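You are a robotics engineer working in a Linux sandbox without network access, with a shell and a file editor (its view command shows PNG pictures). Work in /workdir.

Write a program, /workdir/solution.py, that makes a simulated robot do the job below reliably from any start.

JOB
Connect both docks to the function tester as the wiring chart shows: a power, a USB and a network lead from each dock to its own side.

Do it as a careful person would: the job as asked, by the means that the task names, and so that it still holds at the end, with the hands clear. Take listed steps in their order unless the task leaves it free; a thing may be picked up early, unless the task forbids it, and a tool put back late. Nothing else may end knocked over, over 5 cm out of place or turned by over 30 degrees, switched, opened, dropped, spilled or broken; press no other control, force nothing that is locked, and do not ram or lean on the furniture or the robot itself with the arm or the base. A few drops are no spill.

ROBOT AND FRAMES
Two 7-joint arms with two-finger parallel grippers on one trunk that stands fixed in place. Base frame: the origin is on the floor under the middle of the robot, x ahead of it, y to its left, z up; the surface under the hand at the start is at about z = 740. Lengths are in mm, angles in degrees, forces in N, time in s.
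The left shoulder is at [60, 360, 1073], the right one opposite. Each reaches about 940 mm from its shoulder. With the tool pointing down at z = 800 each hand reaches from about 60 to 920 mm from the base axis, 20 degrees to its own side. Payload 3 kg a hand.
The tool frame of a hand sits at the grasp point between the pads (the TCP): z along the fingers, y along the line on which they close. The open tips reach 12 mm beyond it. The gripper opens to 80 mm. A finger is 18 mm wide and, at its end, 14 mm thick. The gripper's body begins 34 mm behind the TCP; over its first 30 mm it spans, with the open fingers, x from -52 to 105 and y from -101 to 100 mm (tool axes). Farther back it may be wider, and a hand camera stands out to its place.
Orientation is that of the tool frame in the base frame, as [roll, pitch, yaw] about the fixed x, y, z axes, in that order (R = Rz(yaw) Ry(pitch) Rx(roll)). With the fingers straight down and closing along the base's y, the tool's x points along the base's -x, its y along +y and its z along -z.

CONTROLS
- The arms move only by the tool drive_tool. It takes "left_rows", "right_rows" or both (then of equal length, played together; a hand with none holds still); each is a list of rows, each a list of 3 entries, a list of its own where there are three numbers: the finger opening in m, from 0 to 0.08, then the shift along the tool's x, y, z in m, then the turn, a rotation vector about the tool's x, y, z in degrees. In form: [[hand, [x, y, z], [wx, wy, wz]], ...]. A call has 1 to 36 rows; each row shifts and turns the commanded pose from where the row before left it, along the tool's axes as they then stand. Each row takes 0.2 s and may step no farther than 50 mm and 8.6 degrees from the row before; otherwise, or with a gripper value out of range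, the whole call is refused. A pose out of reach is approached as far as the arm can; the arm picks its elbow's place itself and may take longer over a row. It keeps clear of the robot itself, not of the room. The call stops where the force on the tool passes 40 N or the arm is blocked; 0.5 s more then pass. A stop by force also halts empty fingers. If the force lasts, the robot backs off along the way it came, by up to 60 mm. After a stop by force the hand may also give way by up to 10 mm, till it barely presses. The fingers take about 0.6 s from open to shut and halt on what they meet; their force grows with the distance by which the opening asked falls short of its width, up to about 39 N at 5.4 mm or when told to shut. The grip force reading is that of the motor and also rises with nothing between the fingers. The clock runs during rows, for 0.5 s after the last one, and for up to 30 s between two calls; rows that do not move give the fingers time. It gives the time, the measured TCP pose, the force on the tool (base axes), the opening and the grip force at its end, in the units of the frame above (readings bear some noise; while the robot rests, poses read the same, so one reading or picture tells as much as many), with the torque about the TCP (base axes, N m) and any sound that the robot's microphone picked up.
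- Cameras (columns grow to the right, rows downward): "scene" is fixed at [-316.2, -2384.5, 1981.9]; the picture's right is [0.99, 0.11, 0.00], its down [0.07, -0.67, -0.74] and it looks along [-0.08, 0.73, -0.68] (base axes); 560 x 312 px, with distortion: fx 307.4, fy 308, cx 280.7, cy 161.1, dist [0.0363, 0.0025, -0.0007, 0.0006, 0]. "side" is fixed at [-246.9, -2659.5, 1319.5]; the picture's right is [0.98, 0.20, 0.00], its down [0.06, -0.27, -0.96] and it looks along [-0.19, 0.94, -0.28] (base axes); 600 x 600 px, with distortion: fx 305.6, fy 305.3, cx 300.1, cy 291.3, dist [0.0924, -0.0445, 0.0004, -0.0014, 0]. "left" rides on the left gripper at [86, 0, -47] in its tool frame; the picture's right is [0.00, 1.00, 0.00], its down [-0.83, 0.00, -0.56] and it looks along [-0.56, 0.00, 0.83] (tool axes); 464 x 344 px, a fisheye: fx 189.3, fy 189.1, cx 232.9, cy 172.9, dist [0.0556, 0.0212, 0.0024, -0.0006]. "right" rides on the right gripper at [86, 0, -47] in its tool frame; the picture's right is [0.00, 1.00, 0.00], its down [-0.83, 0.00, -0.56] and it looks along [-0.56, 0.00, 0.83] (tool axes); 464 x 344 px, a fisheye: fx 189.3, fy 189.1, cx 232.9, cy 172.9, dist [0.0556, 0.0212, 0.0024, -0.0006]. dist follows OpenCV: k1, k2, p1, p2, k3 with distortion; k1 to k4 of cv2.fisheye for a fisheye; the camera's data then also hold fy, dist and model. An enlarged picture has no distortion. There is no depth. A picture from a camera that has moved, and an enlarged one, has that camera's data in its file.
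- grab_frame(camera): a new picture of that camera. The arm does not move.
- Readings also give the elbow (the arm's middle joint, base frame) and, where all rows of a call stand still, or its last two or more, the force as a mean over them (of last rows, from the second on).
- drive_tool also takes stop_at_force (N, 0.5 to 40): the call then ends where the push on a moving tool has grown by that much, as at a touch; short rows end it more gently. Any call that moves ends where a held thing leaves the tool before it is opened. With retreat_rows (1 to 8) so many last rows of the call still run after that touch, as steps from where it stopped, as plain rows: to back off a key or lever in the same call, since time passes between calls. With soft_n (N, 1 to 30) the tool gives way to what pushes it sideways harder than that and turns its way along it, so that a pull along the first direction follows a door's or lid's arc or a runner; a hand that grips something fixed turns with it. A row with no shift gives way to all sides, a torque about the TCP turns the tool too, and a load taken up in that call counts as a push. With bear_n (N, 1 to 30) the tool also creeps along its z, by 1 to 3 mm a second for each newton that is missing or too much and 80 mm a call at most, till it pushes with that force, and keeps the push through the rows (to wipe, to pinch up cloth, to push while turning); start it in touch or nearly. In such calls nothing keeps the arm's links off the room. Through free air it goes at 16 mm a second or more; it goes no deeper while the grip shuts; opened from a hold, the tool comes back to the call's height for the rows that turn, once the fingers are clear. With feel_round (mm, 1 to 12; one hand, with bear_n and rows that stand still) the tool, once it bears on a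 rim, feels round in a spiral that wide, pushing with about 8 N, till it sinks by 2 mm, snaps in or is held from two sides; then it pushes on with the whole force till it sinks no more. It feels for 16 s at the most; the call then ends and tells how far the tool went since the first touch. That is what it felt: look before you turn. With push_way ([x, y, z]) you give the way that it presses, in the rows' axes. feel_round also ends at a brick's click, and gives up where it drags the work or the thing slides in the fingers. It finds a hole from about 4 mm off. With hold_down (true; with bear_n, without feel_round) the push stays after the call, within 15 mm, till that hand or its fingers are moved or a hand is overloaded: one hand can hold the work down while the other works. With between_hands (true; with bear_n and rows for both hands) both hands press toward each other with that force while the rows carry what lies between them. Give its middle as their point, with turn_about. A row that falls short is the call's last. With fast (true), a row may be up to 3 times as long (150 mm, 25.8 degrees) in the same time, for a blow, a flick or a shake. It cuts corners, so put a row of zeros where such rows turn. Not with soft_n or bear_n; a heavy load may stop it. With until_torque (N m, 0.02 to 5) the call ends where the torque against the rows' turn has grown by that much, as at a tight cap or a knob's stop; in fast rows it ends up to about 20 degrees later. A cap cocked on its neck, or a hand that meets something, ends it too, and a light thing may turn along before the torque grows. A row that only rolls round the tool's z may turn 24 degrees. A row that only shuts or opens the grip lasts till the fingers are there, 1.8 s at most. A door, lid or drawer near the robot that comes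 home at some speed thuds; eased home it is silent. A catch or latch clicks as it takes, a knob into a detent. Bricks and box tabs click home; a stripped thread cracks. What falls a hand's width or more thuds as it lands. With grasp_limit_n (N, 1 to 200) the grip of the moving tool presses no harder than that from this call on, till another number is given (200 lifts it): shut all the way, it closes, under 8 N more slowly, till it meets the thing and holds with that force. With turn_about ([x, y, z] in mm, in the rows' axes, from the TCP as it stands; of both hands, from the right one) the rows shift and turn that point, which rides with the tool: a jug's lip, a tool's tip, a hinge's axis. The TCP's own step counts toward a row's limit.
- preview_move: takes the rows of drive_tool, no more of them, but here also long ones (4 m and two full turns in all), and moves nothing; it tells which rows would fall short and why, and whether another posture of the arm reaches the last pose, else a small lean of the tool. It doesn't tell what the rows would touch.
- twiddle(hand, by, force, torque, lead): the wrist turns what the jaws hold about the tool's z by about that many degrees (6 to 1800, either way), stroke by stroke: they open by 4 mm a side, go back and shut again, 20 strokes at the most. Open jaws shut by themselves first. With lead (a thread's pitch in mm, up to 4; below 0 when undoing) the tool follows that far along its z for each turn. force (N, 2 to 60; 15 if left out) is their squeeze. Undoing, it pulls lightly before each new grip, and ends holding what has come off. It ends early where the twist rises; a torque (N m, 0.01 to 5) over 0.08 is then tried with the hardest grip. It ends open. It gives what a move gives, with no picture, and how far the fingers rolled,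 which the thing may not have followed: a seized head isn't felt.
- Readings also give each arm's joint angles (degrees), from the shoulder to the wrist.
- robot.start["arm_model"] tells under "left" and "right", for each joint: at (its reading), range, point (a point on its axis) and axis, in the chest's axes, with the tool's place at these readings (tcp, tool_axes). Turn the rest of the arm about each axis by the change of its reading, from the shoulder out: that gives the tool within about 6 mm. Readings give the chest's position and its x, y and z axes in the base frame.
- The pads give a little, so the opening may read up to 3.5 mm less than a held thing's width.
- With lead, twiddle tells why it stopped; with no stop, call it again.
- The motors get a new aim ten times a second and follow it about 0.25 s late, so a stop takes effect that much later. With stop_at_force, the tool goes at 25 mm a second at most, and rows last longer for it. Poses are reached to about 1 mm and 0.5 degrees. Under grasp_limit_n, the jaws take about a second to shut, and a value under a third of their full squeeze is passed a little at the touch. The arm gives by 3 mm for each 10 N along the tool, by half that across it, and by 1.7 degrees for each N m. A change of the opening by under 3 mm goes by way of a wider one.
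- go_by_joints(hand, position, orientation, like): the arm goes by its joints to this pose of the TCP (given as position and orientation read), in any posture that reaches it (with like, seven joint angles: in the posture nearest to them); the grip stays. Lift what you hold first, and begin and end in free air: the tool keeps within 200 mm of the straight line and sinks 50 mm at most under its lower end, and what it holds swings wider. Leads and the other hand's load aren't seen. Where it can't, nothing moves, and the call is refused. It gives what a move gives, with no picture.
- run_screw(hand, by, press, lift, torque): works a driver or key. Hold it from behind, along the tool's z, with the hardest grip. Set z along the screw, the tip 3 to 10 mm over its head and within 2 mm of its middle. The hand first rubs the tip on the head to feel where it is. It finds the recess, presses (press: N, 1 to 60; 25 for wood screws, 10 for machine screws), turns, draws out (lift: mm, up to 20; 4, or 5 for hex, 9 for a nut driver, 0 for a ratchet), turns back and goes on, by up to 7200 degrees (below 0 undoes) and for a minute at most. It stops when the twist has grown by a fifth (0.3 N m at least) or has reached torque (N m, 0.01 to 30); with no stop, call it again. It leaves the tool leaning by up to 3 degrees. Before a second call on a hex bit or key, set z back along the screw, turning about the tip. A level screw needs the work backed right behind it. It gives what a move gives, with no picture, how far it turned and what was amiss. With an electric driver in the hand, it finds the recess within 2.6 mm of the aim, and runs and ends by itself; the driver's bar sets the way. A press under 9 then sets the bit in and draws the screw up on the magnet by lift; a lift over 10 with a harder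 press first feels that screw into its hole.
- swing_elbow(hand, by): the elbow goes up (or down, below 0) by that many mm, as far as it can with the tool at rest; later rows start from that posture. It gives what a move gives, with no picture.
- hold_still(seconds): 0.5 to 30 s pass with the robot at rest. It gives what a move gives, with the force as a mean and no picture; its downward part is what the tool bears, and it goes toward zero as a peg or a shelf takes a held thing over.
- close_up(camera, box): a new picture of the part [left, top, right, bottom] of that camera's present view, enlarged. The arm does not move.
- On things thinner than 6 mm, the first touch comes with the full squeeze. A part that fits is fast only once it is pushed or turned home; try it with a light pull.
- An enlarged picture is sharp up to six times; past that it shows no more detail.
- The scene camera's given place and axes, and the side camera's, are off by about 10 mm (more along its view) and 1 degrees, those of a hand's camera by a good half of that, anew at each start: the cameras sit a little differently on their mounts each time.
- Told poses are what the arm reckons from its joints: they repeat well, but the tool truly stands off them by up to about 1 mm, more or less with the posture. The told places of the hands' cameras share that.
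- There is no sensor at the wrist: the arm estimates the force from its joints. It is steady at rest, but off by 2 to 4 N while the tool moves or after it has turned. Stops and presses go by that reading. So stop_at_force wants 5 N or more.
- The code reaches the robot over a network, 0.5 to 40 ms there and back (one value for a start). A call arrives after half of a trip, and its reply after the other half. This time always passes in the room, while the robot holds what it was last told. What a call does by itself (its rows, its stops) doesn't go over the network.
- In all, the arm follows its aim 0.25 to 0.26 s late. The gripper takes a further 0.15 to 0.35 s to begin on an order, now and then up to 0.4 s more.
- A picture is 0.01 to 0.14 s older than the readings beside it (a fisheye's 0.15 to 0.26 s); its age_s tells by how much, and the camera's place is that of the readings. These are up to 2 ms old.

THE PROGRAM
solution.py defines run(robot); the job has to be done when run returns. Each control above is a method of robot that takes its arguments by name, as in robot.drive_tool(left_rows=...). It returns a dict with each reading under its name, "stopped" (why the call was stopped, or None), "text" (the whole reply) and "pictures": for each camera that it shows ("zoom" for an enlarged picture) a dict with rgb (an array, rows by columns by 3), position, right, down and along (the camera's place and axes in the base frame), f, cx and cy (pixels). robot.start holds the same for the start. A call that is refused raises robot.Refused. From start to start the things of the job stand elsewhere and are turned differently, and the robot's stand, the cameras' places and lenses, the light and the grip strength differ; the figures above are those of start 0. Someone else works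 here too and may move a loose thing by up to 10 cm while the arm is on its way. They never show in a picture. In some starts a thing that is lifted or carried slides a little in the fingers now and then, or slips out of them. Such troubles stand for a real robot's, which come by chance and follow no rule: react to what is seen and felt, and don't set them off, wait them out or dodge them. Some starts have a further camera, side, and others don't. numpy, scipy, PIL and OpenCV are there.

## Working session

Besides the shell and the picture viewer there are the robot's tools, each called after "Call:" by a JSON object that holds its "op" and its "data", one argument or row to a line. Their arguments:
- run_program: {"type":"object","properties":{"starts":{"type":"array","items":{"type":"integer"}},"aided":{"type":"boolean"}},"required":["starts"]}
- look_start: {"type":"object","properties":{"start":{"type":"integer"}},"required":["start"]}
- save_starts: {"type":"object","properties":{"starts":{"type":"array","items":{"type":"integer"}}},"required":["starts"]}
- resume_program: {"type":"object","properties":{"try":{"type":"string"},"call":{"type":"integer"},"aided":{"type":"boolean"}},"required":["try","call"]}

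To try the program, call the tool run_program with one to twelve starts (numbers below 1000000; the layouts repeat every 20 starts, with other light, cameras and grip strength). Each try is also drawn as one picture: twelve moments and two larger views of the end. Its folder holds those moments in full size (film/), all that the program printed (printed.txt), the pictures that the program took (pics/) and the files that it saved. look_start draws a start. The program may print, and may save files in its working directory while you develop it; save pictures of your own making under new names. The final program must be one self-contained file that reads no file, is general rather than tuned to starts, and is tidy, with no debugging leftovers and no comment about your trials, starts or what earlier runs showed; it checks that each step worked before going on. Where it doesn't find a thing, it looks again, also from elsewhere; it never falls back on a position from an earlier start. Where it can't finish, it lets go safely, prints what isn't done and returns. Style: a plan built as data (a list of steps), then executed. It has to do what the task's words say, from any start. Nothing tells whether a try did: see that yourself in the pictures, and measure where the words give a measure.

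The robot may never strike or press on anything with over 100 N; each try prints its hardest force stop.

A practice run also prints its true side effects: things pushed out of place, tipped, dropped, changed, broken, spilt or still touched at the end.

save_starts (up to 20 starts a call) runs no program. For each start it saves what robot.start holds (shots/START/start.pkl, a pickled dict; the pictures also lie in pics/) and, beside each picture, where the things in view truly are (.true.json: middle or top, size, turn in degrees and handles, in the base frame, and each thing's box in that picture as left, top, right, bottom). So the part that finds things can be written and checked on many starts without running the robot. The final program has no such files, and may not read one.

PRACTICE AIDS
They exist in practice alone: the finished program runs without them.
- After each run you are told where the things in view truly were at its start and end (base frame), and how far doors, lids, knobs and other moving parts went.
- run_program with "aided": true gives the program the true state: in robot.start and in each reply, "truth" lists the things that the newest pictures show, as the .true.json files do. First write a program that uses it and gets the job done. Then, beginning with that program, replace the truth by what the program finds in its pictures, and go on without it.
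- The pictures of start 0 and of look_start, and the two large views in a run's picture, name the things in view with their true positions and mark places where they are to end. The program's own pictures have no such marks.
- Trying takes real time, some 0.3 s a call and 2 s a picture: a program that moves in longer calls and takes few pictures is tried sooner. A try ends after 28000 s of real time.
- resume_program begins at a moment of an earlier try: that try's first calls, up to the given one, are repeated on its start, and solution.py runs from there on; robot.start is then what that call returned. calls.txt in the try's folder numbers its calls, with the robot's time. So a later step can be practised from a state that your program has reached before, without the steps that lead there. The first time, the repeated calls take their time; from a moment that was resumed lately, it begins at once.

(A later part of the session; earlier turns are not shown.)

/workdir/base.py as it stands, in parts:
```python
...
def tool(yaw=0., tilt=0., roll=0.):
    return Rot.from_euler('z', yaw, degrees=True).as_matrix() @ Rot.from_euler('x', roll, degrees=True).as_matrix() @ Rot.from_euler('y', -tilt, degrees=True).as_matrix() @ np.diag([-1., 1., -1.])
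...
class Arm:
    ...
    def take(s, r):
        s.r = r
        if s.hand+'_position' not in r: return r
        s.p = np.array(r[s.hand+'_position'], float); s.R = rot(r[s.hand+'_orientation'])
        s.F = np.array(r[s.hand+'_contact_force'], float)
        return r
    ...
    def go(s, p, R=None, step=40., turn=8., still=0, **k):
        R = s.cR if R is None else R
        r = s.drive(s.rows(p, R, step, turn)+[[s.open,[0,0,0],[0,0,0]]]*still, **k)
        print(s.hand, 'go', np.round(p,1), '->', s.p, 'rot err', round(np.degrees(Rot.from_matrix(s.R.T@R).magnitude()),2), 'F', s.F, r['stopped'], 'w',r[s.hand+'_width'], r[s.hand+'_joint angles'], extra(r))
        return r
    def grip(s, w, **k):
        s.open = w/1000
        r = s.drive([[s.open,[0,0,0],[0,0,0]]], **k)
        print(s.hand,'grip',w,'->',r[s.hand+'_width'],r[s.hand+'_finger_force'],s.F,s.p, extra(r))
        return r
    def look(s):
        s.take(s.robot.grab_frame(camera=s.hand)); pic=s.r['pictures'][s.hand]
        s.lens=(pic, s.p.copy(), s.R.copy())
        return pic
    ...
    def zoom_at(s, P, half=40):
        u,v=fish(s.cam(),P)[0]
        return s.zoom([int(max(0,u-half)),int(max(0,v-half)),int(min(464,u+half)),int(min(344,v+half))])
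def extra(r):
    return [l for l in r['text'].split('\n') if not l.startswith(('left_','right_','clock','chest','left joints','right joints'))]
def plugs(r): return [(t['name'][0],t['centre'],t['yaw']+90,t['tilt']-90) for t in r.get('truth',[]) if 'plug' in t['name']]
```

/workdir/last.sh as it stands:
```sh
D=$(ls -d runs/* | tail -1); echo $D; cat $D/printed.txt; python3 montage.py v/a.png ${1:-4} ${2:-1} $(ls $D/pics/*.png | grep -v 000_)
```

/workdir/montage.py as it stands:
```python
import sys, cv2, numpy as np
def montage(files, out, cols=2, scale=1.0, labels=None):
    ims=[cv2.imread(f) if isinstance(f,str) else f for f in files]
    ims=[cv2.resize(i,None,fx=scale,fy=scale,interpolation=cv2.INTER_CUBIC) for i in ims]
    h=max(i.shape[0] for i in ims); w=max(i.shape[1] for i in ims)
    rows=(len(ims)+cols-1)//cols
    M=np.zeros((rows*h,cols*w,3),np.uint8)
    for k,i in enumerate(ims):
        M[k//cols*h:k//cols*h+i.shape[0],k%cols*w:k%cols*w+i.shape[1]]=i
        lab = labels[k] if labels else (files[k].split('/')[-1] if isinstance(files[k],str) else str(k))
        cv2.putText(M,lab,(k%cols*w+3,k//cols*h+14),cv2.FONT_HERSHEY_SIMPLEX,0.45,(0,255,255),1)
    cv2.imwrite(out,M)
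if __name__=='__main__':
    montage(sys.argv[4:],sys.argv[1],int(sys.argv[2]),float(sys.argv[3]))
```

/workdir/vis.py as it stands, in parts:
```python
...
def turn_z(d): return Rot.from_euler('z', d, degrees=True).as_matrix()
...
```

View /workdir/v/a.png

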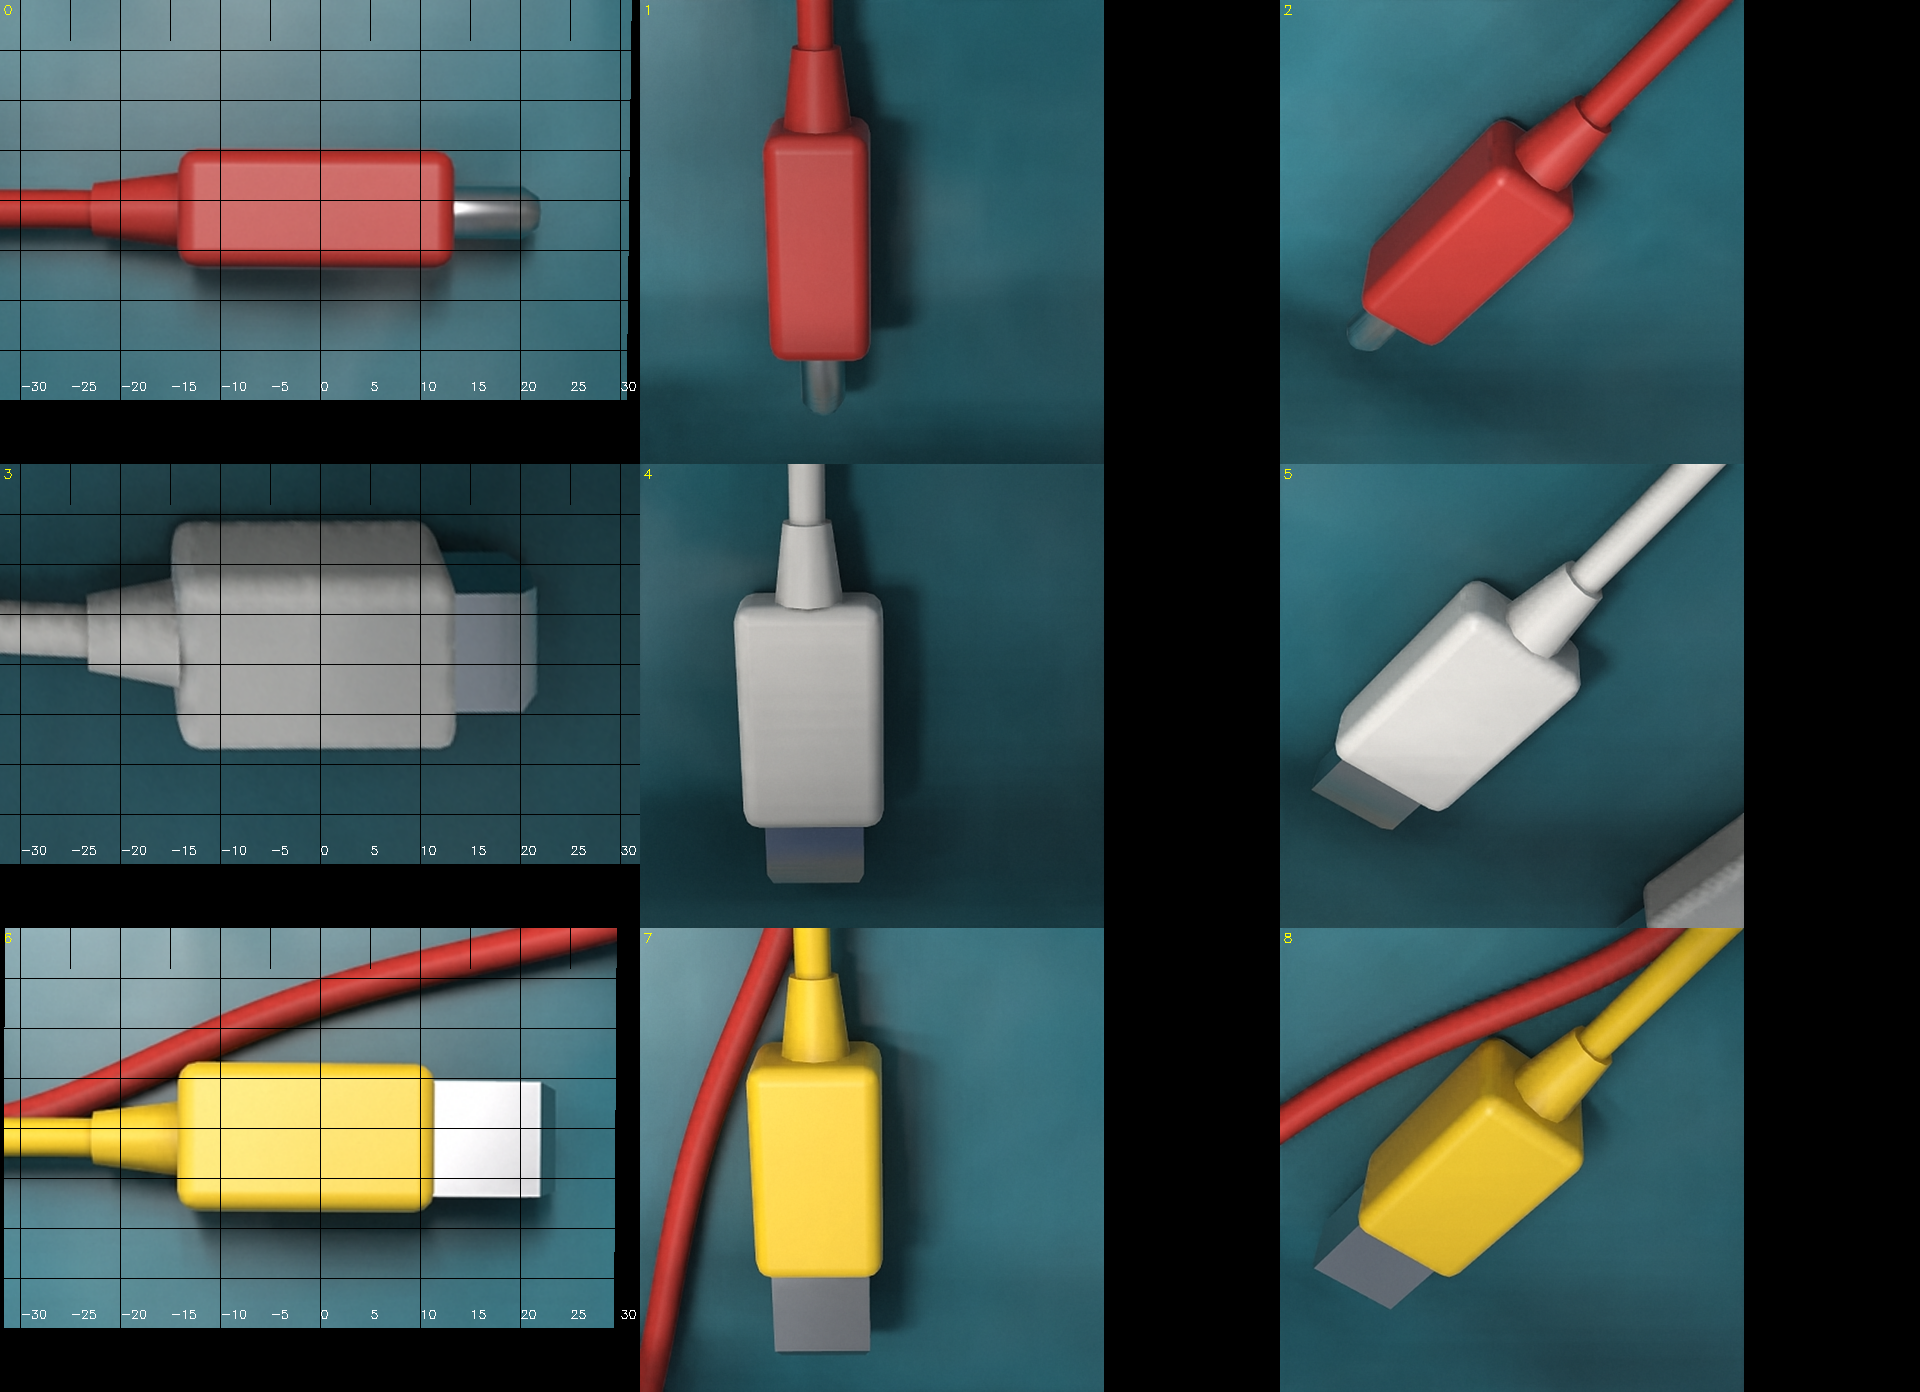

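```bash
cd /workdir; cat > gj.py <<'E'
def gj(robot,a,p,Rm,like):
    r=a.take(robot.go_by_joints(hand=a.hand,position=list(map(float,p)),orientation=Rot.from_matrix(Rm).as_euler('xyz',degrees=True).tolist(),like=like))
    a.cp=np.array(p,float); a.cR=Rm
    print('gj',a.p,r[a.hand+'_joint angles'],r[a.hand+'_elbow'],r['clock'],extra(r))
E
cat > e7.py <<'E'
def run(robot):
    L=Arm(robot,'left'); R=Arm(robot,'right')
    L.look(); R.look()
    c=np.array([488.4,91.9,746]); yaw=-5
    ax=turn_z(yaw)[:,0]
    gj(robot,R,[480,-150,880],tool(90,20),[22.4, 9.1, 3.7, 145.0, 46.7, 23.9, -106.8])
    L.grip(26)
    g=c-4*ax; g[2]=754.5
    gj(robot,L,g+[0,0,60],tool(yaw,20),[72,27,-37,147,-6,-10,43])
    L.go(g+[0,0,4],step=15)
    L.go(g+[0,0,-4],step=2,stop_at_force=5)
    L.go(L.p+[0,0,1],still=2)
    L.grip(0); up=L.p[2]-746
    L.zoom_at(L.p+[0,0,-8],35)
    S=np.array([578.92,114.72,775.52])
    L.go(L.p+[0,0,30],step=10)
    L.go(S+[-18-9-8,0,up],tool(0,20),step=10,still=3)
    L.zoom_at(L.p+[0,0,-8],35);R.zoom_at(S,30)
    print(plugs(R.r))
    for i in range(11):
        L.go(L.cp+[2,0,0],still=3); print(L.r['left_torque'])
    R.zoom_at(S,30); L.zoom_at(L.p+[0,0,-8],35)
    print(plugs(R.r))
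    L.go(L.cp+[-4,0,0],still=3)
    L.go(L.cp+[-2,0,0],still=3)
    L.go(L.cp+[2,0,0],still=3)
    L.grip(18)
    L.go(L.cp+[-10,0,40],still=3)
    R.look();R.zoom_at(S,30);L.look()
    print(plugs(R.r))
E
cat base.py vis.py gj.py e7.py > solution.py
```

```text
(no output)
```

Call:
{"op": "run_program", "data": {
  "starts": [0],
  "aided": true
}}

```text
start 0: the program ran to its end; ended at 37 s after 35 calls; force stops 0; side effects: none; picture: runs/010_start0/film.png
truly, at the start (base frame, mm): power lead middle [387.0, 74.0, 743.0]; power plug middle [489.0, 91.0, 746.0], turned -95.0 degrees; power plug middle [485.0, 40.0, 746.0], turned -95.0 degrees; usb lead middle [414.0, 306.0, 742.0]; usb plug middle [517.0, 305.0, 744.0], turned -105.0 degrees; usb plug middle [503.0, 255.0, 744.0], turned -105.0 degrees; network lead middle [306.0, 71.0, 742.0]; network plug middle [401.0, 114.0, 747.0], turned -80.0 degrees; network plug middle [410.0, 63.0, 747.0], turned -80.0 degrees; power lead middle [353.0, -157.0, 743.0]; power plug middle [452.0, -128.0, 746.0], turned -88.0 degrees; power plug middle [454.0, -180.0, 746.0], turned -88.0 degrees; usb lead middle [360.0, -41.0, 742.0]; usb plug middle [457.0, -6.0, 744.0], turned -85.0 degrees; usb plug middle [462.0, -58.0, 744.0], turned -85.0 degrees; network lead middle [414.0, -232.0, 743.0]
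truly, at the end (base frame, mm): power lead middle [434.0, 94.0, 755.0]; power plug middle [566.0, 114.0, 776.0], turned -90.0 degrees; power plug middle [486.0, 38.0, 746.0], turned -89.0 degrees; usb lead middle [414.0, 306.0, 742.0]; usb plug middle [517.0, 305.0, 744.0], turned -105.0 degrees; usb plug middle [503.0, 255.0, 744.0], turned -105.0 degrees; network lead middle [306.0, 71.0, 743.0]; network plug middle [401.0, 114.0, 747.0], turned -82.0 degrees; network plug middle [411.0, 64.0, 747.0], turned -82.0 degrees; power lead middle [353.0, -157.0, 743.0]; power plug middle [452.0, -128.0, 746.0], turned -88.0 degrees; power plug middle [454.0, -180.0, 746.0], turned -88.0 degrees; usb lead middle [360.0, -41.0, 742.0]; usb plug middle [457.0, -6.0, 744.0], turned -85.0 degrees; usb plug middle [462.0, -58.0, 744.0], turned -85.0 degrees; network lead middle [414.0, -232.0, 743.0]
rr 0.28 F [-1.1 -2.1  0.5] None w 11.0 [49.9, 31.9, -21.5, 135.6, -5.4, -2.8, 38.3] []
[-0.08, 0.19, 0.1]
left go [555.9 114.7 785.1] -> [555.  114.2 785.4] rot err 0.3 F [-3.6 -1.8 -1.2] None w 11.0 [49.7, 31.9, -21.4, 135.4, -5.4, -2.6, 38.3] []
[0.02, 0.05, 0.06]
left go [557.9 114.7 785.1] -> [556.2 114.2 785.5] rot err 0.31 F [-6.  -1.2  0.4] None w 11.0 [49.4, 32.0, -21.2, 135.1, -5.4, -2.4, 38.1] []
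[0.1, 0.04, 0.14]
left go [559.9 114.7 785.1] -> [557.1 114.2 785.5] rot err 0.3 F [-9.3 -1.8  0.4] None w 11.0 [49.2, 32.0, -21.1, 134.9, -5.5, -2.2, 38.0] []
[0.15, -0.01, 0.13]
left go [561.9 114.7 785.1] -> [559.2 114.  785.5] rot err 0.31 F [-8.3 -2.2  0.8] None w 11.0 [48.8, 32.2, -20.8, 134.6, -5.5, -2.1, 37.8] []
[0.15, 0.15, 0.11]
left go [563.9 114.7 785.1] -> [561.  114.  785.4] rot err 0.31 F [-8.5 -1.3  0.9] None w 11.0 [48.6, 32.3, -20.7, 134.3, -5.5, -1.9, 37.7] ['heard: snap']
[-0.06, 0.06, -0.02]
left go [565.9 114.7 785.1] -> [561.7 114.2 785.6] rot err 0.3 F [-11.8  -0.9   1.3] None w 11.0 [48.4, 32.3, -20.6, 134.1, -5.5, -1.7, 37.7] []
[-0.1, 0.01, -0.02]
[('p', [566.0, 114.0, 776.0], 0.0, 0), ('p', [486.0, 38.0, 746.0], 1.0, 0), ('u', [517.0, 305.0, 744.0], -15.0, 0), ('u', [503.0, 255.0, 744.0], -15.0, 0), ('n', [401.0, 114.0, 747.0], 8.0, 0), ('n', [411.0, 64.0, 747.0], 8.0, -1), ('p', [452.0, -128.0, 746.0], 2.0, 0), ('p', [454.0, -180.0, 746.0], 2.0, 0), ('u', [457.0, -6.0, 744.0], 5.0, 0), ('u', [462.0, -58.0, 744.0], 5.0, 0)]
left go [561.9 114.7 785.1] -> [561.7 114.2 785.6] rot err 0.25 F [-3.4 -1.4 -0.8] None w 11.0 [48.6, 32.3, -20.7, 134.2, -5.4, -1.9, 37.8] []
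left go [559.9 114.7 785.1] -> [561.6 114.2 785.5] rot err 0.36 F [ 3.1 -3.  -2.7] None w 11.0 [48.6, 32.4, -20.8, 134.3, -5.4, -2.3, 37.8] []
left go [561.9 114.7 785.1] -> [561.6 114.1 785.6] rot err 0.23 F [ 0.5  0.7 -1.2] None w 11.0 [48.7, 32.4, -20.9, 134.2, -5.4, -2.1, 37.9] []
left grip 18 -> 18.0 0.0 [ 0.4  1.2 -1.4] [561.6 114.2 785.5] []
left go [551.9 114.7 825.1] -> [551.8 114.  824.7] rot err 0.23 F [ 0.2  0.  -1.4] None w 18.0 [53.2, 25.5, -25.0, 137.7, -6.2, 1.6, 38.1] []
[('p', [566.0, 114.0, 776.0], 0.0, 0), ('p', [486.0, 38.0, 746.0], 1.0, 0), ('u', [517.0, 305.0, 744.0], -15.0, 0), ('u', [503.0, 255.0, 744.0], -15.0, 0), ('n', [401.0, 114.0, 747.0], 8.0, 0), ('n', [411.0, 64.0, 747.0], 8.0, -1), ('p', [452.0, -128.0, 746.0], 2.0, 0), ('p', [454.0, -180.0, 746.0], 2.0, 0), ('u', [457.0, -6.0, 744.0], 5.0, 0), ('u', [462.0, -58.0, 744.0], 5.0, 0)]
```

```bash
cd /workdir; bash last.sh | cut -c1-250
```

```text
runs/010_start0
gj [ 480.5 -150.2  880. ] [20.3, 5.8, 5.1, 145.7, 43.2, 26.0, -103.5] [164.0, -314.1, 1379.1] 3.6 []
left grip 26 -> 26.1 0.1 [-0.1 -0.1 -0.6] [ 499.7  204.5 1030.9] []
gj [484.7  92.  814.4] [63.9, 23.4, -29.2, 146.2, -6.6, -3.9, 40.1] [181.1, 206.1, 1333.9] 7.0 []
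left go [484.4  92.2 758.5] -> [484.8  92.4 758.5] rot err 0.11 F [-0.5  1.  -0.7] None w 26.1 [58.1, 33.4, -22.9, 142.8, -5.6, -10.7, 41.2] []
left go [484.4  92.2 750.5] -> [484.5  92.2 754.6] rot err 0.14 F [-0.9 -0.5  0.9] stopped in row 4 (left hand): the force on the tool changed by as much as was asked; the commanded pose now lies on the row's line, as far along as the tool got w 26.1
left go [484.5  92.2 755.6] -> [484.6  92.2 755.6] rot err 0.0 F [ 0.6  0.3 -0.4] None w 26.1 [57.9, 33.9, -22.7, 142.7, -5.5, -11.0, 41.2] []
left grip 0 -> 11.0 39.4 [ 0.5 -0.2 -0.4] [484.6  92.2 755.6] []
left go [484.6  92.2 785.6] -> [484.5  92.6 785.4] rot err 0.1 F [-0.2 -1.3 -2.2] None w 11.0 [60.3, 28.5, -25.3, 144.7, -5.4, -7.6, 40.0] []
left go [543.9 114.7 785.1] -> [544.2 114.6 785.2] rot err 0.23 F [ 0.2 -1.5  0.1] None w 11.0 [51.6, 31.3, -22.5, 137.2, -5.2, -3.6, 39.0] []
[('p', [549.0, 115.0, 776.0], 0.0, 0), ('p', [486.0, 38.0, 746.0], 1.0, 0), ('u', [517.0, 305.0, 744.0], -15.0, 0), ('u', [503.0, 255.0, 744.0], -15.0, 0), ('n', [401.0, 114.0, 747.0], 8.0, 0), ('n', [410.0, 63.0, 747.0], 9.0, 0), ('p', [452.0, -128.
left go [545.9 114.7 785.1] -> [546.1 114.8 785.3] rot err 0.23 F [-0.5 -0.7 -0.9] None w 11.0 [51.2, 31.5, -22.3, 136.9, -5.3, -3.4, 38.8] []
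[0.02, 0.04, 0.16]
left go [547.9 114.7 785.1] -> [548.1 115.  785.1] rot err 0.28 F [ 0.6 -0.9 -1.3] None w 11.0 [50.9, 31.6, -22.1, 136.6, -5.3, -3.3, 38.7] []
[-0.09, 0.02, 0.06]
left go [549.9 114.7 785.1] -> [550.1 114.  785.3] rot err 0.23 F [ 0.6 -0.7 -0.4] None w 11.0 [50.6, 31.7, -22.0, 136.2, -5.3, -3.1, 38.6] []
[0.02, 0.28, 0.06]
left go [551.9 114.7 785.1] -> [552.3 114.5 785.1] rot err 0.28 F [ 0.  -0.9 -0.2] None w 11.0 [50.3, 31.8, -21.8, 135.9, -5.3, -2.9, 38.5] []
[0.01, 0.12, 0.08]
left go [553.9 114.7 785.1] -> [553.7 114.1 785.3] rot err 0.28 F [-1.1 -2.1  0.5] None w 11.0 [49.9, 31.9, -21.5, 135.6, -5.4, -2.8, 38.3] []
[-0.08, 0.19, 0.1]
left go [555.9 114.7 785.1] -> [555.  114.2 785.4] rot err 0.3 F [-3.6 -1.8 -1.2] None w 11.0 [49.7, 31.9, -21.4, 135.4, -5.4, -2.6, 38.3] []
[0.02, 0.05, 0.06]
left go [557.9 114.7 785.1] -> [556.2 114.2 785.5] rot err 0.31 F [-6.  -1.2  0.4] None w 11.0 [49.4, 32.0, -21.2, 135.1, -5.4, -2.4, 38.1] []
[0.1, 0.04, 0.14]
left go [559.9 114.7 785.1] -> [557.1 114.2 785.5] rot err 0.3 F [-9.3 -1.8  0.4] None w 11.0 [49.2, 32.0, -21.1, 134.9, -5.5, -2.2, 38.0] []
[0.15, -0.01, 0.13]
left go [561.9 114.7 785.1] -> [559.2 114.  785.5] rot err 0.31 F [-8.3 -2.2  0.8] None w 11.0 [48.8, 32.2, -20.8, 134.6, -5.5, -2.1, 37.8] []
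[0.15, 0.15, 0.11]
left go [563.9 114.7 785.1] -> [561.  114.  785.4] rot err 0.31 F [-8.5 -1.3  0.9] None w 11.0 [48.6, 32.3, -20.7, 134.3, -5.5, -1.9, 37.7] ['heard: snap']
[-0.06, 0.06, -0.02]
left go [565.9 114.7 785.1] -> [561.7 114.2 785.6] rot err 0.3 F [-11.8  -0.9   1.3] None w 11.0 [48.4, 32.3, -20.6, 134.1, -5.5, -1.7, 37.7] []
[-0.1, 0.01, -0.02]
[('p', [566.0, 114.0, 776.0], 0.0, 0), ('p', [486.0, 38.0, 746.0], 1.0, 0), ('u', [517.0, 305.0, 744.0], -15.0, 0), ('u', [503.0, 255.0, 744.0], -15.0, 0), ('n', [401.0, 114.0, 747.0], 8.0, 0), ('n', [411.0, 64.0, 747.0], 8.0, -1), ('p', [452.0, -128
left go [561.9 114.7 785.1] -> [561.7 114.2 785.6] rot err 0.25 F [-3.4 -1.4 -0.8] None w 11.0 [48.6, 32.3, -20.7, 134.2, -5.4, -1.9, 37.8] []
left go [559.9 114.7 785.1] -> [561.6 114.2 785.5] rot err 0.36 F [ 3.1 -3.  -2.7] None w 11.0 [48.6, 32.4, -20.8, 134.3, -5.4, -2.3, 37.8] []
left go [561.9 114.7 785.1] -> [561.6 114.1 785.6] rot err 0.23 F [ 0.5  0.7 -1.2] None w 11.0 [48.7, 32.4, -20.9, 134.2, -5.4, -2.1, 37.9] []
left grip 18 -> 18.0 0.0 [ 0.4  1.2 -1.4] [561.6 114.2 785.5] []
left go [551.9 114.7 825.1] -> [551.8 114.  824.7] rot err 0.23 F [ 0.2  0.  -1.4] None w 18.0 [53.2, 25.5, -25.0, 137.7, -6.2, 1.6, 38.1] []
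[('p', [566.0, 114.0, 776.0], 0.0, 0), ('p', [486.0, 38.0, 746.0], 1.0, 0), ('u', [517.0, 305.0, 744.0], -15.0, 0), ('u', [503.0, 255.0, 744.0], -15.0, 0), ('n', [401.0, 114.0, 747.0], 8.0, 0), ('n', [411.0, 64.0, 747.0], 8.0, -1), ('p', [452.0, -128
```

View /workdir/v/a.png

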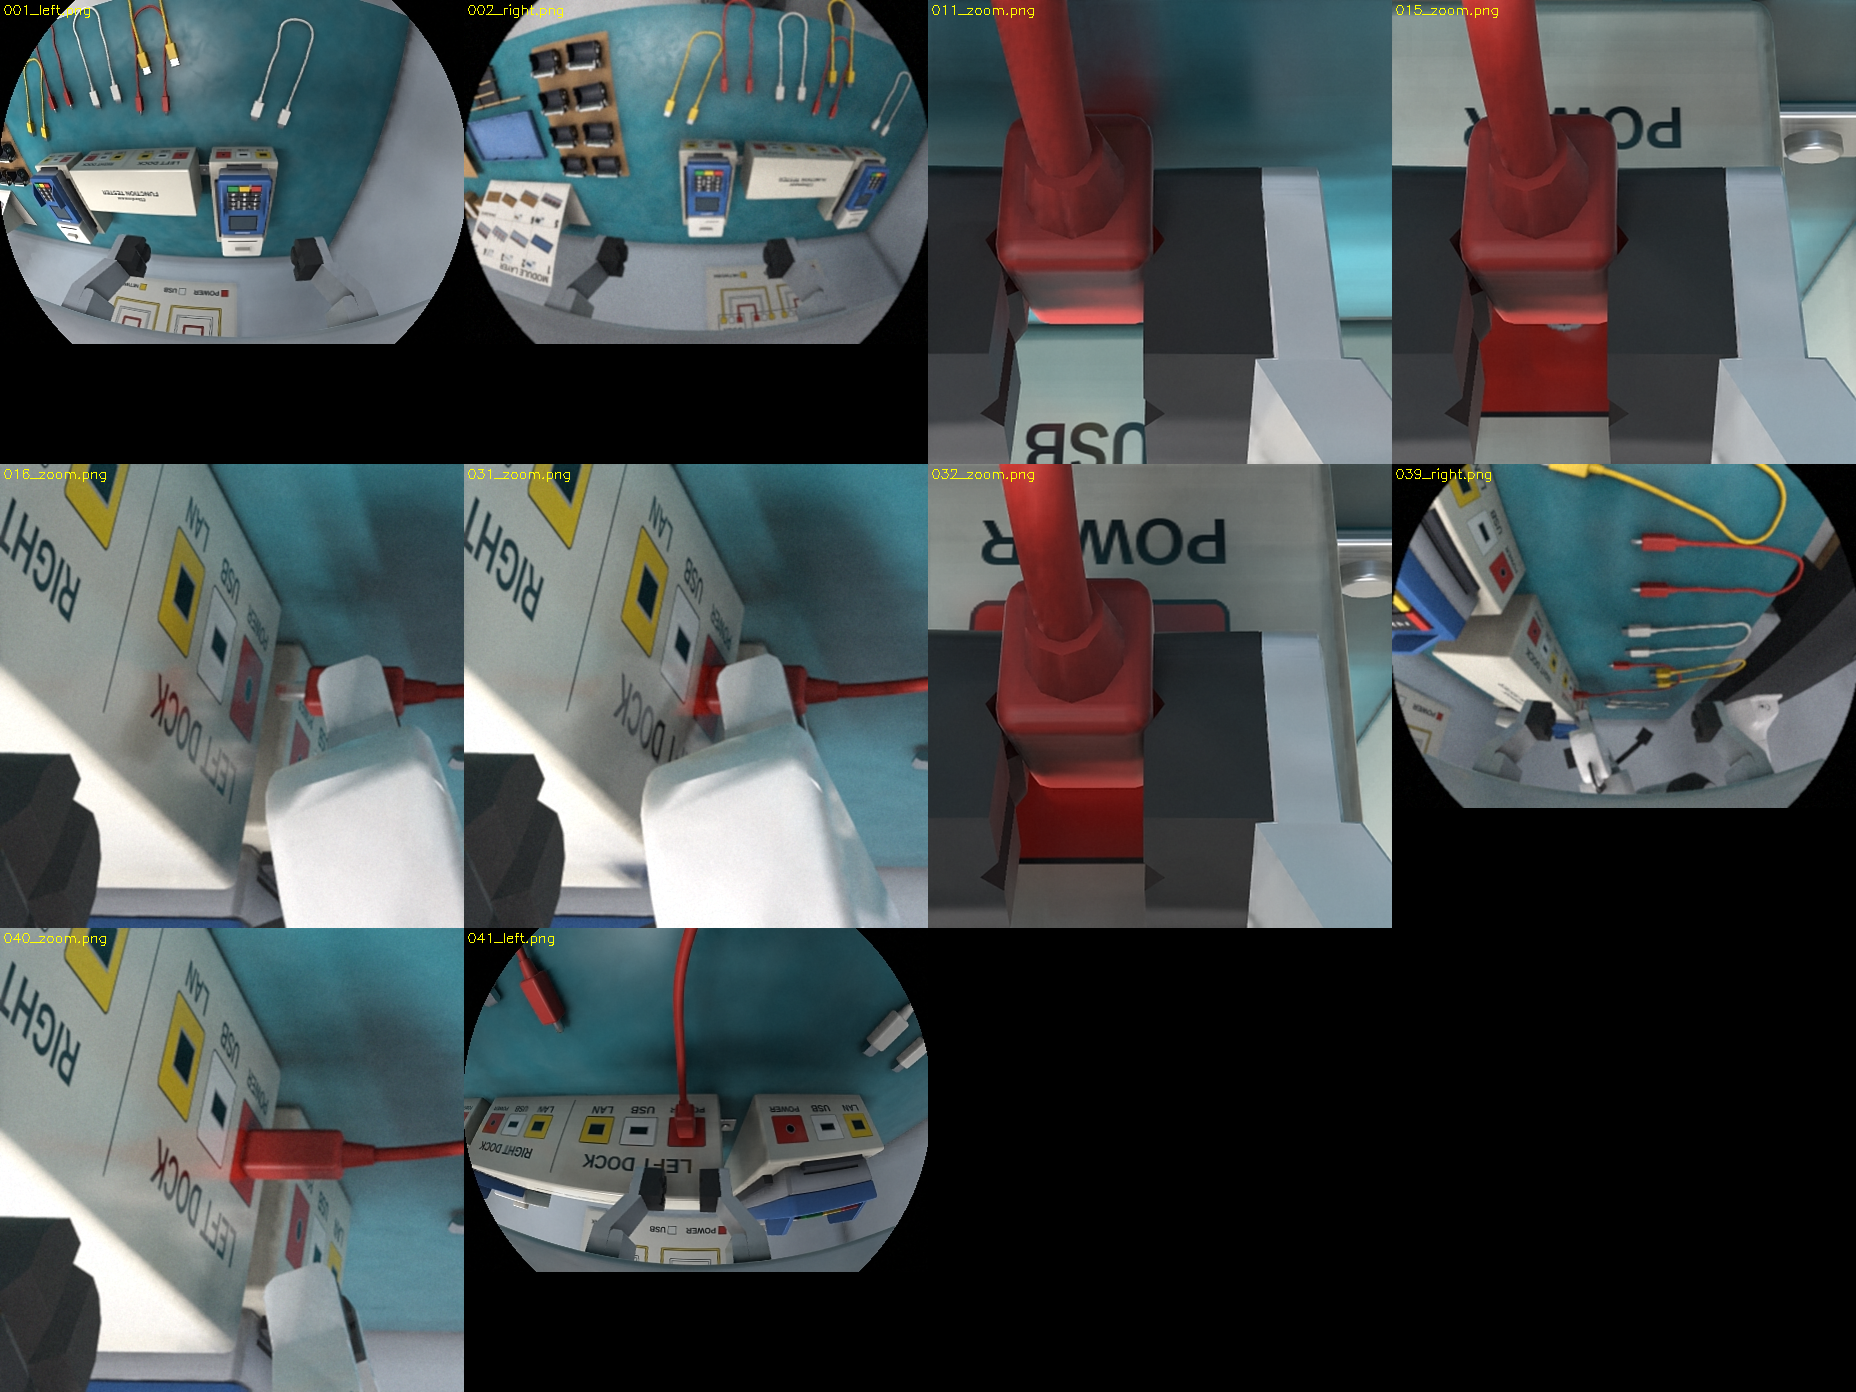

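```bash
cd /workdir && ls && cat base.py gj.py vis.py cal.py
```

```text
base.py
cal.py
dev.py
e1.py
e2.py
e3.py
e4.py
e5.py
e6.py
e7.py
gj.py
kin.py
last.sh
montage.py
pics
runs
shots
solution.py
start0
t1.py
t2.py
v
vis.py
import numpy as np, cv2, pickle, time
from scipy.spatial.transform import Rotation as Rot
np.set_printoptions(precision=2, suppress=True, linewidth=200)
def rot(rpy): return Rot.from_euler('xyz', rpy, degrees=True).as_matrix()
def tool(yaw=0., tilt=0., roll=0.):
    return Rot.from_euler('z', yaw, degrees=True).as_matrix() @ Rot.from_euler('x', roll, degrees=True).as_matrix() @ Rot.from_euler('y', -tilt, degrees=True).as_matrix() @ np.diag([-1., 1., -1.])
def fish(pic, P):
    q=np.atleast_2d(P)-pic['position']; x=q@pic['right']; y=q@pic['down']; z=q@pic['along']
    r=np.hypot(x,y)+1e-9; t=np.arctan2(r,z); k=pic['dist']
    d=t*(1+k[0]*t**2+k[1]*t**4+k[2]*t**6+k[3]*t**8)/r
    return np.stack([pic['cx']+pic['f']*x*d, pic['cy']+pic['fy']*y*d],-1)
class Arm:
    def __init__(s, robot, hand):
        s.robot, s.hand = robot, hand
        s.open = robot.start[hand+'_width']/1000 if robot.start[hand+'_finger_force']<3 else 0.
        s.open=min(s.open,0.08)
        s.take(robot.start); s.cp=s.p.copy(); s.cR=s.R.copy()
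        s.lens=None
    def take(s, r):
        s.r = r
        if s.hand+'_position' not in r: return r
        s.p = np.array(r[s.hand+'_position'], float); s.R = rot(r[s.hand+'_orientation'])
        s.F = np.array(r[s.hand+'_contact_force'], float)
        return r
    def rows(s, p, R, step=40., turn=8.):
        p0 = s.cp; R0 = s.cR
        w = Rot.from_matrix(R0.T @ R).as_rotvec()
        d = np.array(p, float) - p0
        n = max(1, int(np.ceil(max(np.linalg.norm(d)/step, np.degrees(np.linalg.norm(w))/turn))))
        out = []
        for i in range(n):
            Ri = R0 @ Rot.from_rotvec(w*i/n).as_matrix()
            out.append([s.open, (Ri.T @ d/n/1000).tolist(), np.degrees(w/n).tolist()])
        s.cp=np.array(p,float); s.cR=R
        return out
    def drive(s, rows, **k):
        for i in range(0, len(rows), 36):
            r = s.take(s.robot.drive_tool(**{s.hand+'_rows': rows[i:i+36]}, **k))
            if r['stopped']:
                s.cp=s.p.copy(); s.cR=s.R.copy(); break
        return r
    def go(s, p, R=None, step=40., turn=8., still=0, **k):
        R = s.cR if R is None else R
        r = s.drive(s.rows(p, R, step, turn)+[[s.open,[0,0,0],[0,0,0]]]*still, **k)
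        print(s.hand, 'go', np.round(p,1), '->', s.p, 'rot err', round(np.degrees(Rot.from_matrix(s.R.T@R).magnitude()),2), 'F', s.F, r['stopped'], 'w',r[s.hand+'_width'], r[s.hand+'_joint angles'], extra(r))
        return r
    def grip(s, w, **k):
        s.open = w/1000
        r = s.drive([[s.open,[0,0,0],[0,0,0]]], **k)
        print(s.hand,'grip',w,'->',r[s.hand+'_width'],r[s.hand+'_finger_force'],s.F,s.p, extra(r))
        return r
    def look(s):
        s.take(s.robot.grab_frame(camera=s.hand)); pic=s.r['pictures'][s.hand]
        s.lens=(pic, s.p.copy(), s.R.copy())
        return pic
    def cam(s):
        if s.lens is None: s.look()
        pic,p,R=s.lens; M=s.R@R.T; c=dict(pic)
        c['position']=s.p+M@(pic['position']-p)
        for k in ('right','down','along'): c[k]=M@pic[k]
        return c
    def zoom(s, box): return s.take(s.robot.close_up(camera=s.hand, box=box))['pictures']['zoom']
    def zoom_at(s, P, half=40):
        u,v=fish(s.cam(),P)[0]
        return s.zoom([int(max(0,u-half)),int(max(0,v-half)),int(min(464,u+half)),int(min(344,v+half))])
def extra(r):
    return [l for l in r['text'].split('\n') if not l.startswith(('left_','right_','clock','chest','left joints','right joints'))]
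def plugs(r): return [(t['name'][0],t['centre'],t['yaw']+90,t['tilt']-90) for t in r.get('truth',[]) if 'plug' in t['name']]
def gj(robot,a,p,Rm,like):
    r=a.take(robot.go_by_joints(hand=a.hand,position=list(map(float,p)),orientation=Rot.from_matrix(Rm).as_euler('xyz',degrees=True).tolist(),like=like))
    a.cp=np.array(p,float); a.cR=Rm
    print('gj',a.p,r[a.hand+'_joint angles'],r[a.hand+'_elbow'],r['clock'],extra(r))
from scipy.optimize import least_squares
TABLE_Z=740.; SOCKET_Z=775.5
SOCKETS=[(side*y,k,dev) for side in (1,-1) for y,k,dev in ((32,'network',0),(68,'usb',0),(104,'power',0),(184,'power',1),(220,'usb',1),(256,'network',1))]
def turn_z(d): return Rot.from_euler('z', d, degrees=True).as_matrix()
class View:
    def __init__(s, pic, mount=np.zeros(6)):
        s.pic=pic; s.rgb=pic['rgb'].astype(np.float32); s.set(mount)
    def set(s, mount):
        A=np.stack([s.pic[k] for k in ('right','down','along')],1)
        s.o=s.pic['position']+A@mount[:3]
        s.A=A@Rot.from_rotvec(mount[3:],degrees=True).as_matrix()
    def project(s,P):
        q=(np.asarray(P,float)-s.o)@s.A; p=s.pic
        if p.get('model')=='fisheye':
            r=np.hypot(q[...,0],q[...,1])+1e-9; t=np.arctan2(r,q[...,2]); k=p['dist']
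            d=np.where(t<1.15,t*(1+k[0]*t**2+k[1]*t**4+k[2]*t**6+k[3]*t**8),9.)/r
        else: d=1/np.maximum(q[...,2],1e-3)
        return np.stack([p['cx']+p['f']*q[...,0]*d, p['cy']+p.get('fy',p['f'])*q[...,1]*d],-1)
    def sample(s,P,img=None):
        uv=s.project(P).astype(np.float32)
        return cv2.remap(s.rgb if img is None else img,uv[...,0],uv[...,1],cv2.INTER_LINEAR,borderValue=(np.nan,)*3)
def chroma(rgb):
    r,g,b=np.moveaxis(rgb,-1,0); t=r+g+b+30
    return (r-np.maximum(g,b))/t, (np.minimum(r,g)-b)/t
def find_panel(view):
    red,yel=chroma(cv2.GaussianBlur(view.rgb,(0,0),1.0))
    img=np.dstack([np.clip(red,0,.2),np.clip(yel,0,.2),red*0])
    X,Y=np.meshgrid(np.arange(450,880,3.),np.arange(-200,200,3.),indexing='ij')
    best=(-1,)
    for yaw in np.arange(-12,12.1,1.):
        R=turn_z(yaw); score=0
        for y,k,_ in SOCKETS:
            if k=='usb': continue
            for dy in (-8,8):
                P=np.stack([X,Y,X*0+SOCKET_Z],-1)+R@[0,y+dy,0]
                score=score+np.nan_to_num(view.sample(P,img)[...,int(k=='network')])
        i=np.unravel_index(score.argmax(),score.shape)
        if score[i]>best[0]: best=(score[i],X[i],Y[i],yaw)
    return best
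exec(open('base.py').read()); exec(open('vis.py').read())
import sys
RES=0.25
HOLE={'power':(3.0,3.0),'usb':(6.3,2.6),'network':(6.2,4.4)}
def hole_template(kind,hw=11.5,hh=10):
    y,z=np.meshgrid(np.arange(-hw,hw+.01,RES),np.arange(-hh,hh+.01,RES))
    a,b=HOLE[kind]
    d=np.hypot(y,z)-a if kind=='power' else np.maximum(abs(y)-a,abs(z)-b)
    return np.clip(.5+d/.8,0,1).astype(np.float32)
def find_hole(view,c,yaw,kind,reach):
    T=hole_template(kind)
    y,z=np.meshgrid(np.arange(-11.5-reach,11.5+reach+.01,RES),np.arange(-10-reach,10+reach+.01,RES))
    ey=turn_z(yaw)[:,1]
    P=c+y[...,None]*ey+z[...,None]*[0,0,1]
    im=view.sample(P)[...,0]
    if np.isnan(im).mean()>.3: return None
    im=np.nan_to_num(im,nan=float(np.nanmean(im)))
    s=cv2.matchTemplate(im,T,cv2.TM_CCOEFF_NORMED)
    i,j=np.unravel_index(s.argmax(),s.shape)
    if not(0<i<s.shape[0]-1 and 0<j<s.shape[1]-1) or s[i,j]<.7: return None
    pk=lambda a,b,c:.5*(a-c)/(a-2*b+c)
    return c+((j+pk(*s[i,j-1:j+2]))*RES-reach)*ey+[0,0,(i+pk(*s[i-1:i+2,j]))*RES-reach], s[i,j]
if __name__=='__main__':
  for f in sys.argv[1:]:
    d=pickle.load(open(f,'rb'))
    for hand,sg in (('left',1),('right',-1)):
        b=[x for x in d if x[0]==hand and x[1]=='first'][0][3]
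        views=[View(x[2]) for x in d if x[0]==hand and x[1]=='cal']
        S=[s for s in SOCKETS if s[0]*sg>0]
        pts=np.array([np.array([b[1],b[2],SOCKET_Z])+turn_z(b[3])@[0,s[0],0] for s in S]); m=np.zeros(6)
        for reach in (10,4,2):
            obs=[]
            for vi,v in enumerate(views):
                v.set(m)
                for k,s in enumerate(S):
                    h=find_hole(v,pts[k],b[3],s[1],reach)
                    if h: obs.append((vi,k,v.project(h[0]),h[1]))
            def res(x):
                for v in views: v.set(x[:6])
                P=x[6:].reshape(-1,3)
                return np.concatenate([(views[vi].project(P[k])-uv)*np.linalg.norm(P[k]-views[vi].o)/views[vi].pic['f'] for vi,k,uv,_ in obs]+[x[:3]/50,x[3:6]/5])
            r=least_squares(res,np.r_[m,pts.ravel()],loss='soft_l1',f_scale=.3)
            m=r.x[:6]; pts=r.x[6:].reshape(-1,3)
        e=r.fun[:-6].reshape(-1,2)
        print(f,hand,len(obs),'mount',m,'rms',e.std(),'minscore',min(o[3] for o in obs))
        print(pts.T); print(np.diff(pts[:,1]))
        print([np.round(e[[o[0]==vi for o in obs]].mean(0),2).tolist() for vi in range(len(views))])
```

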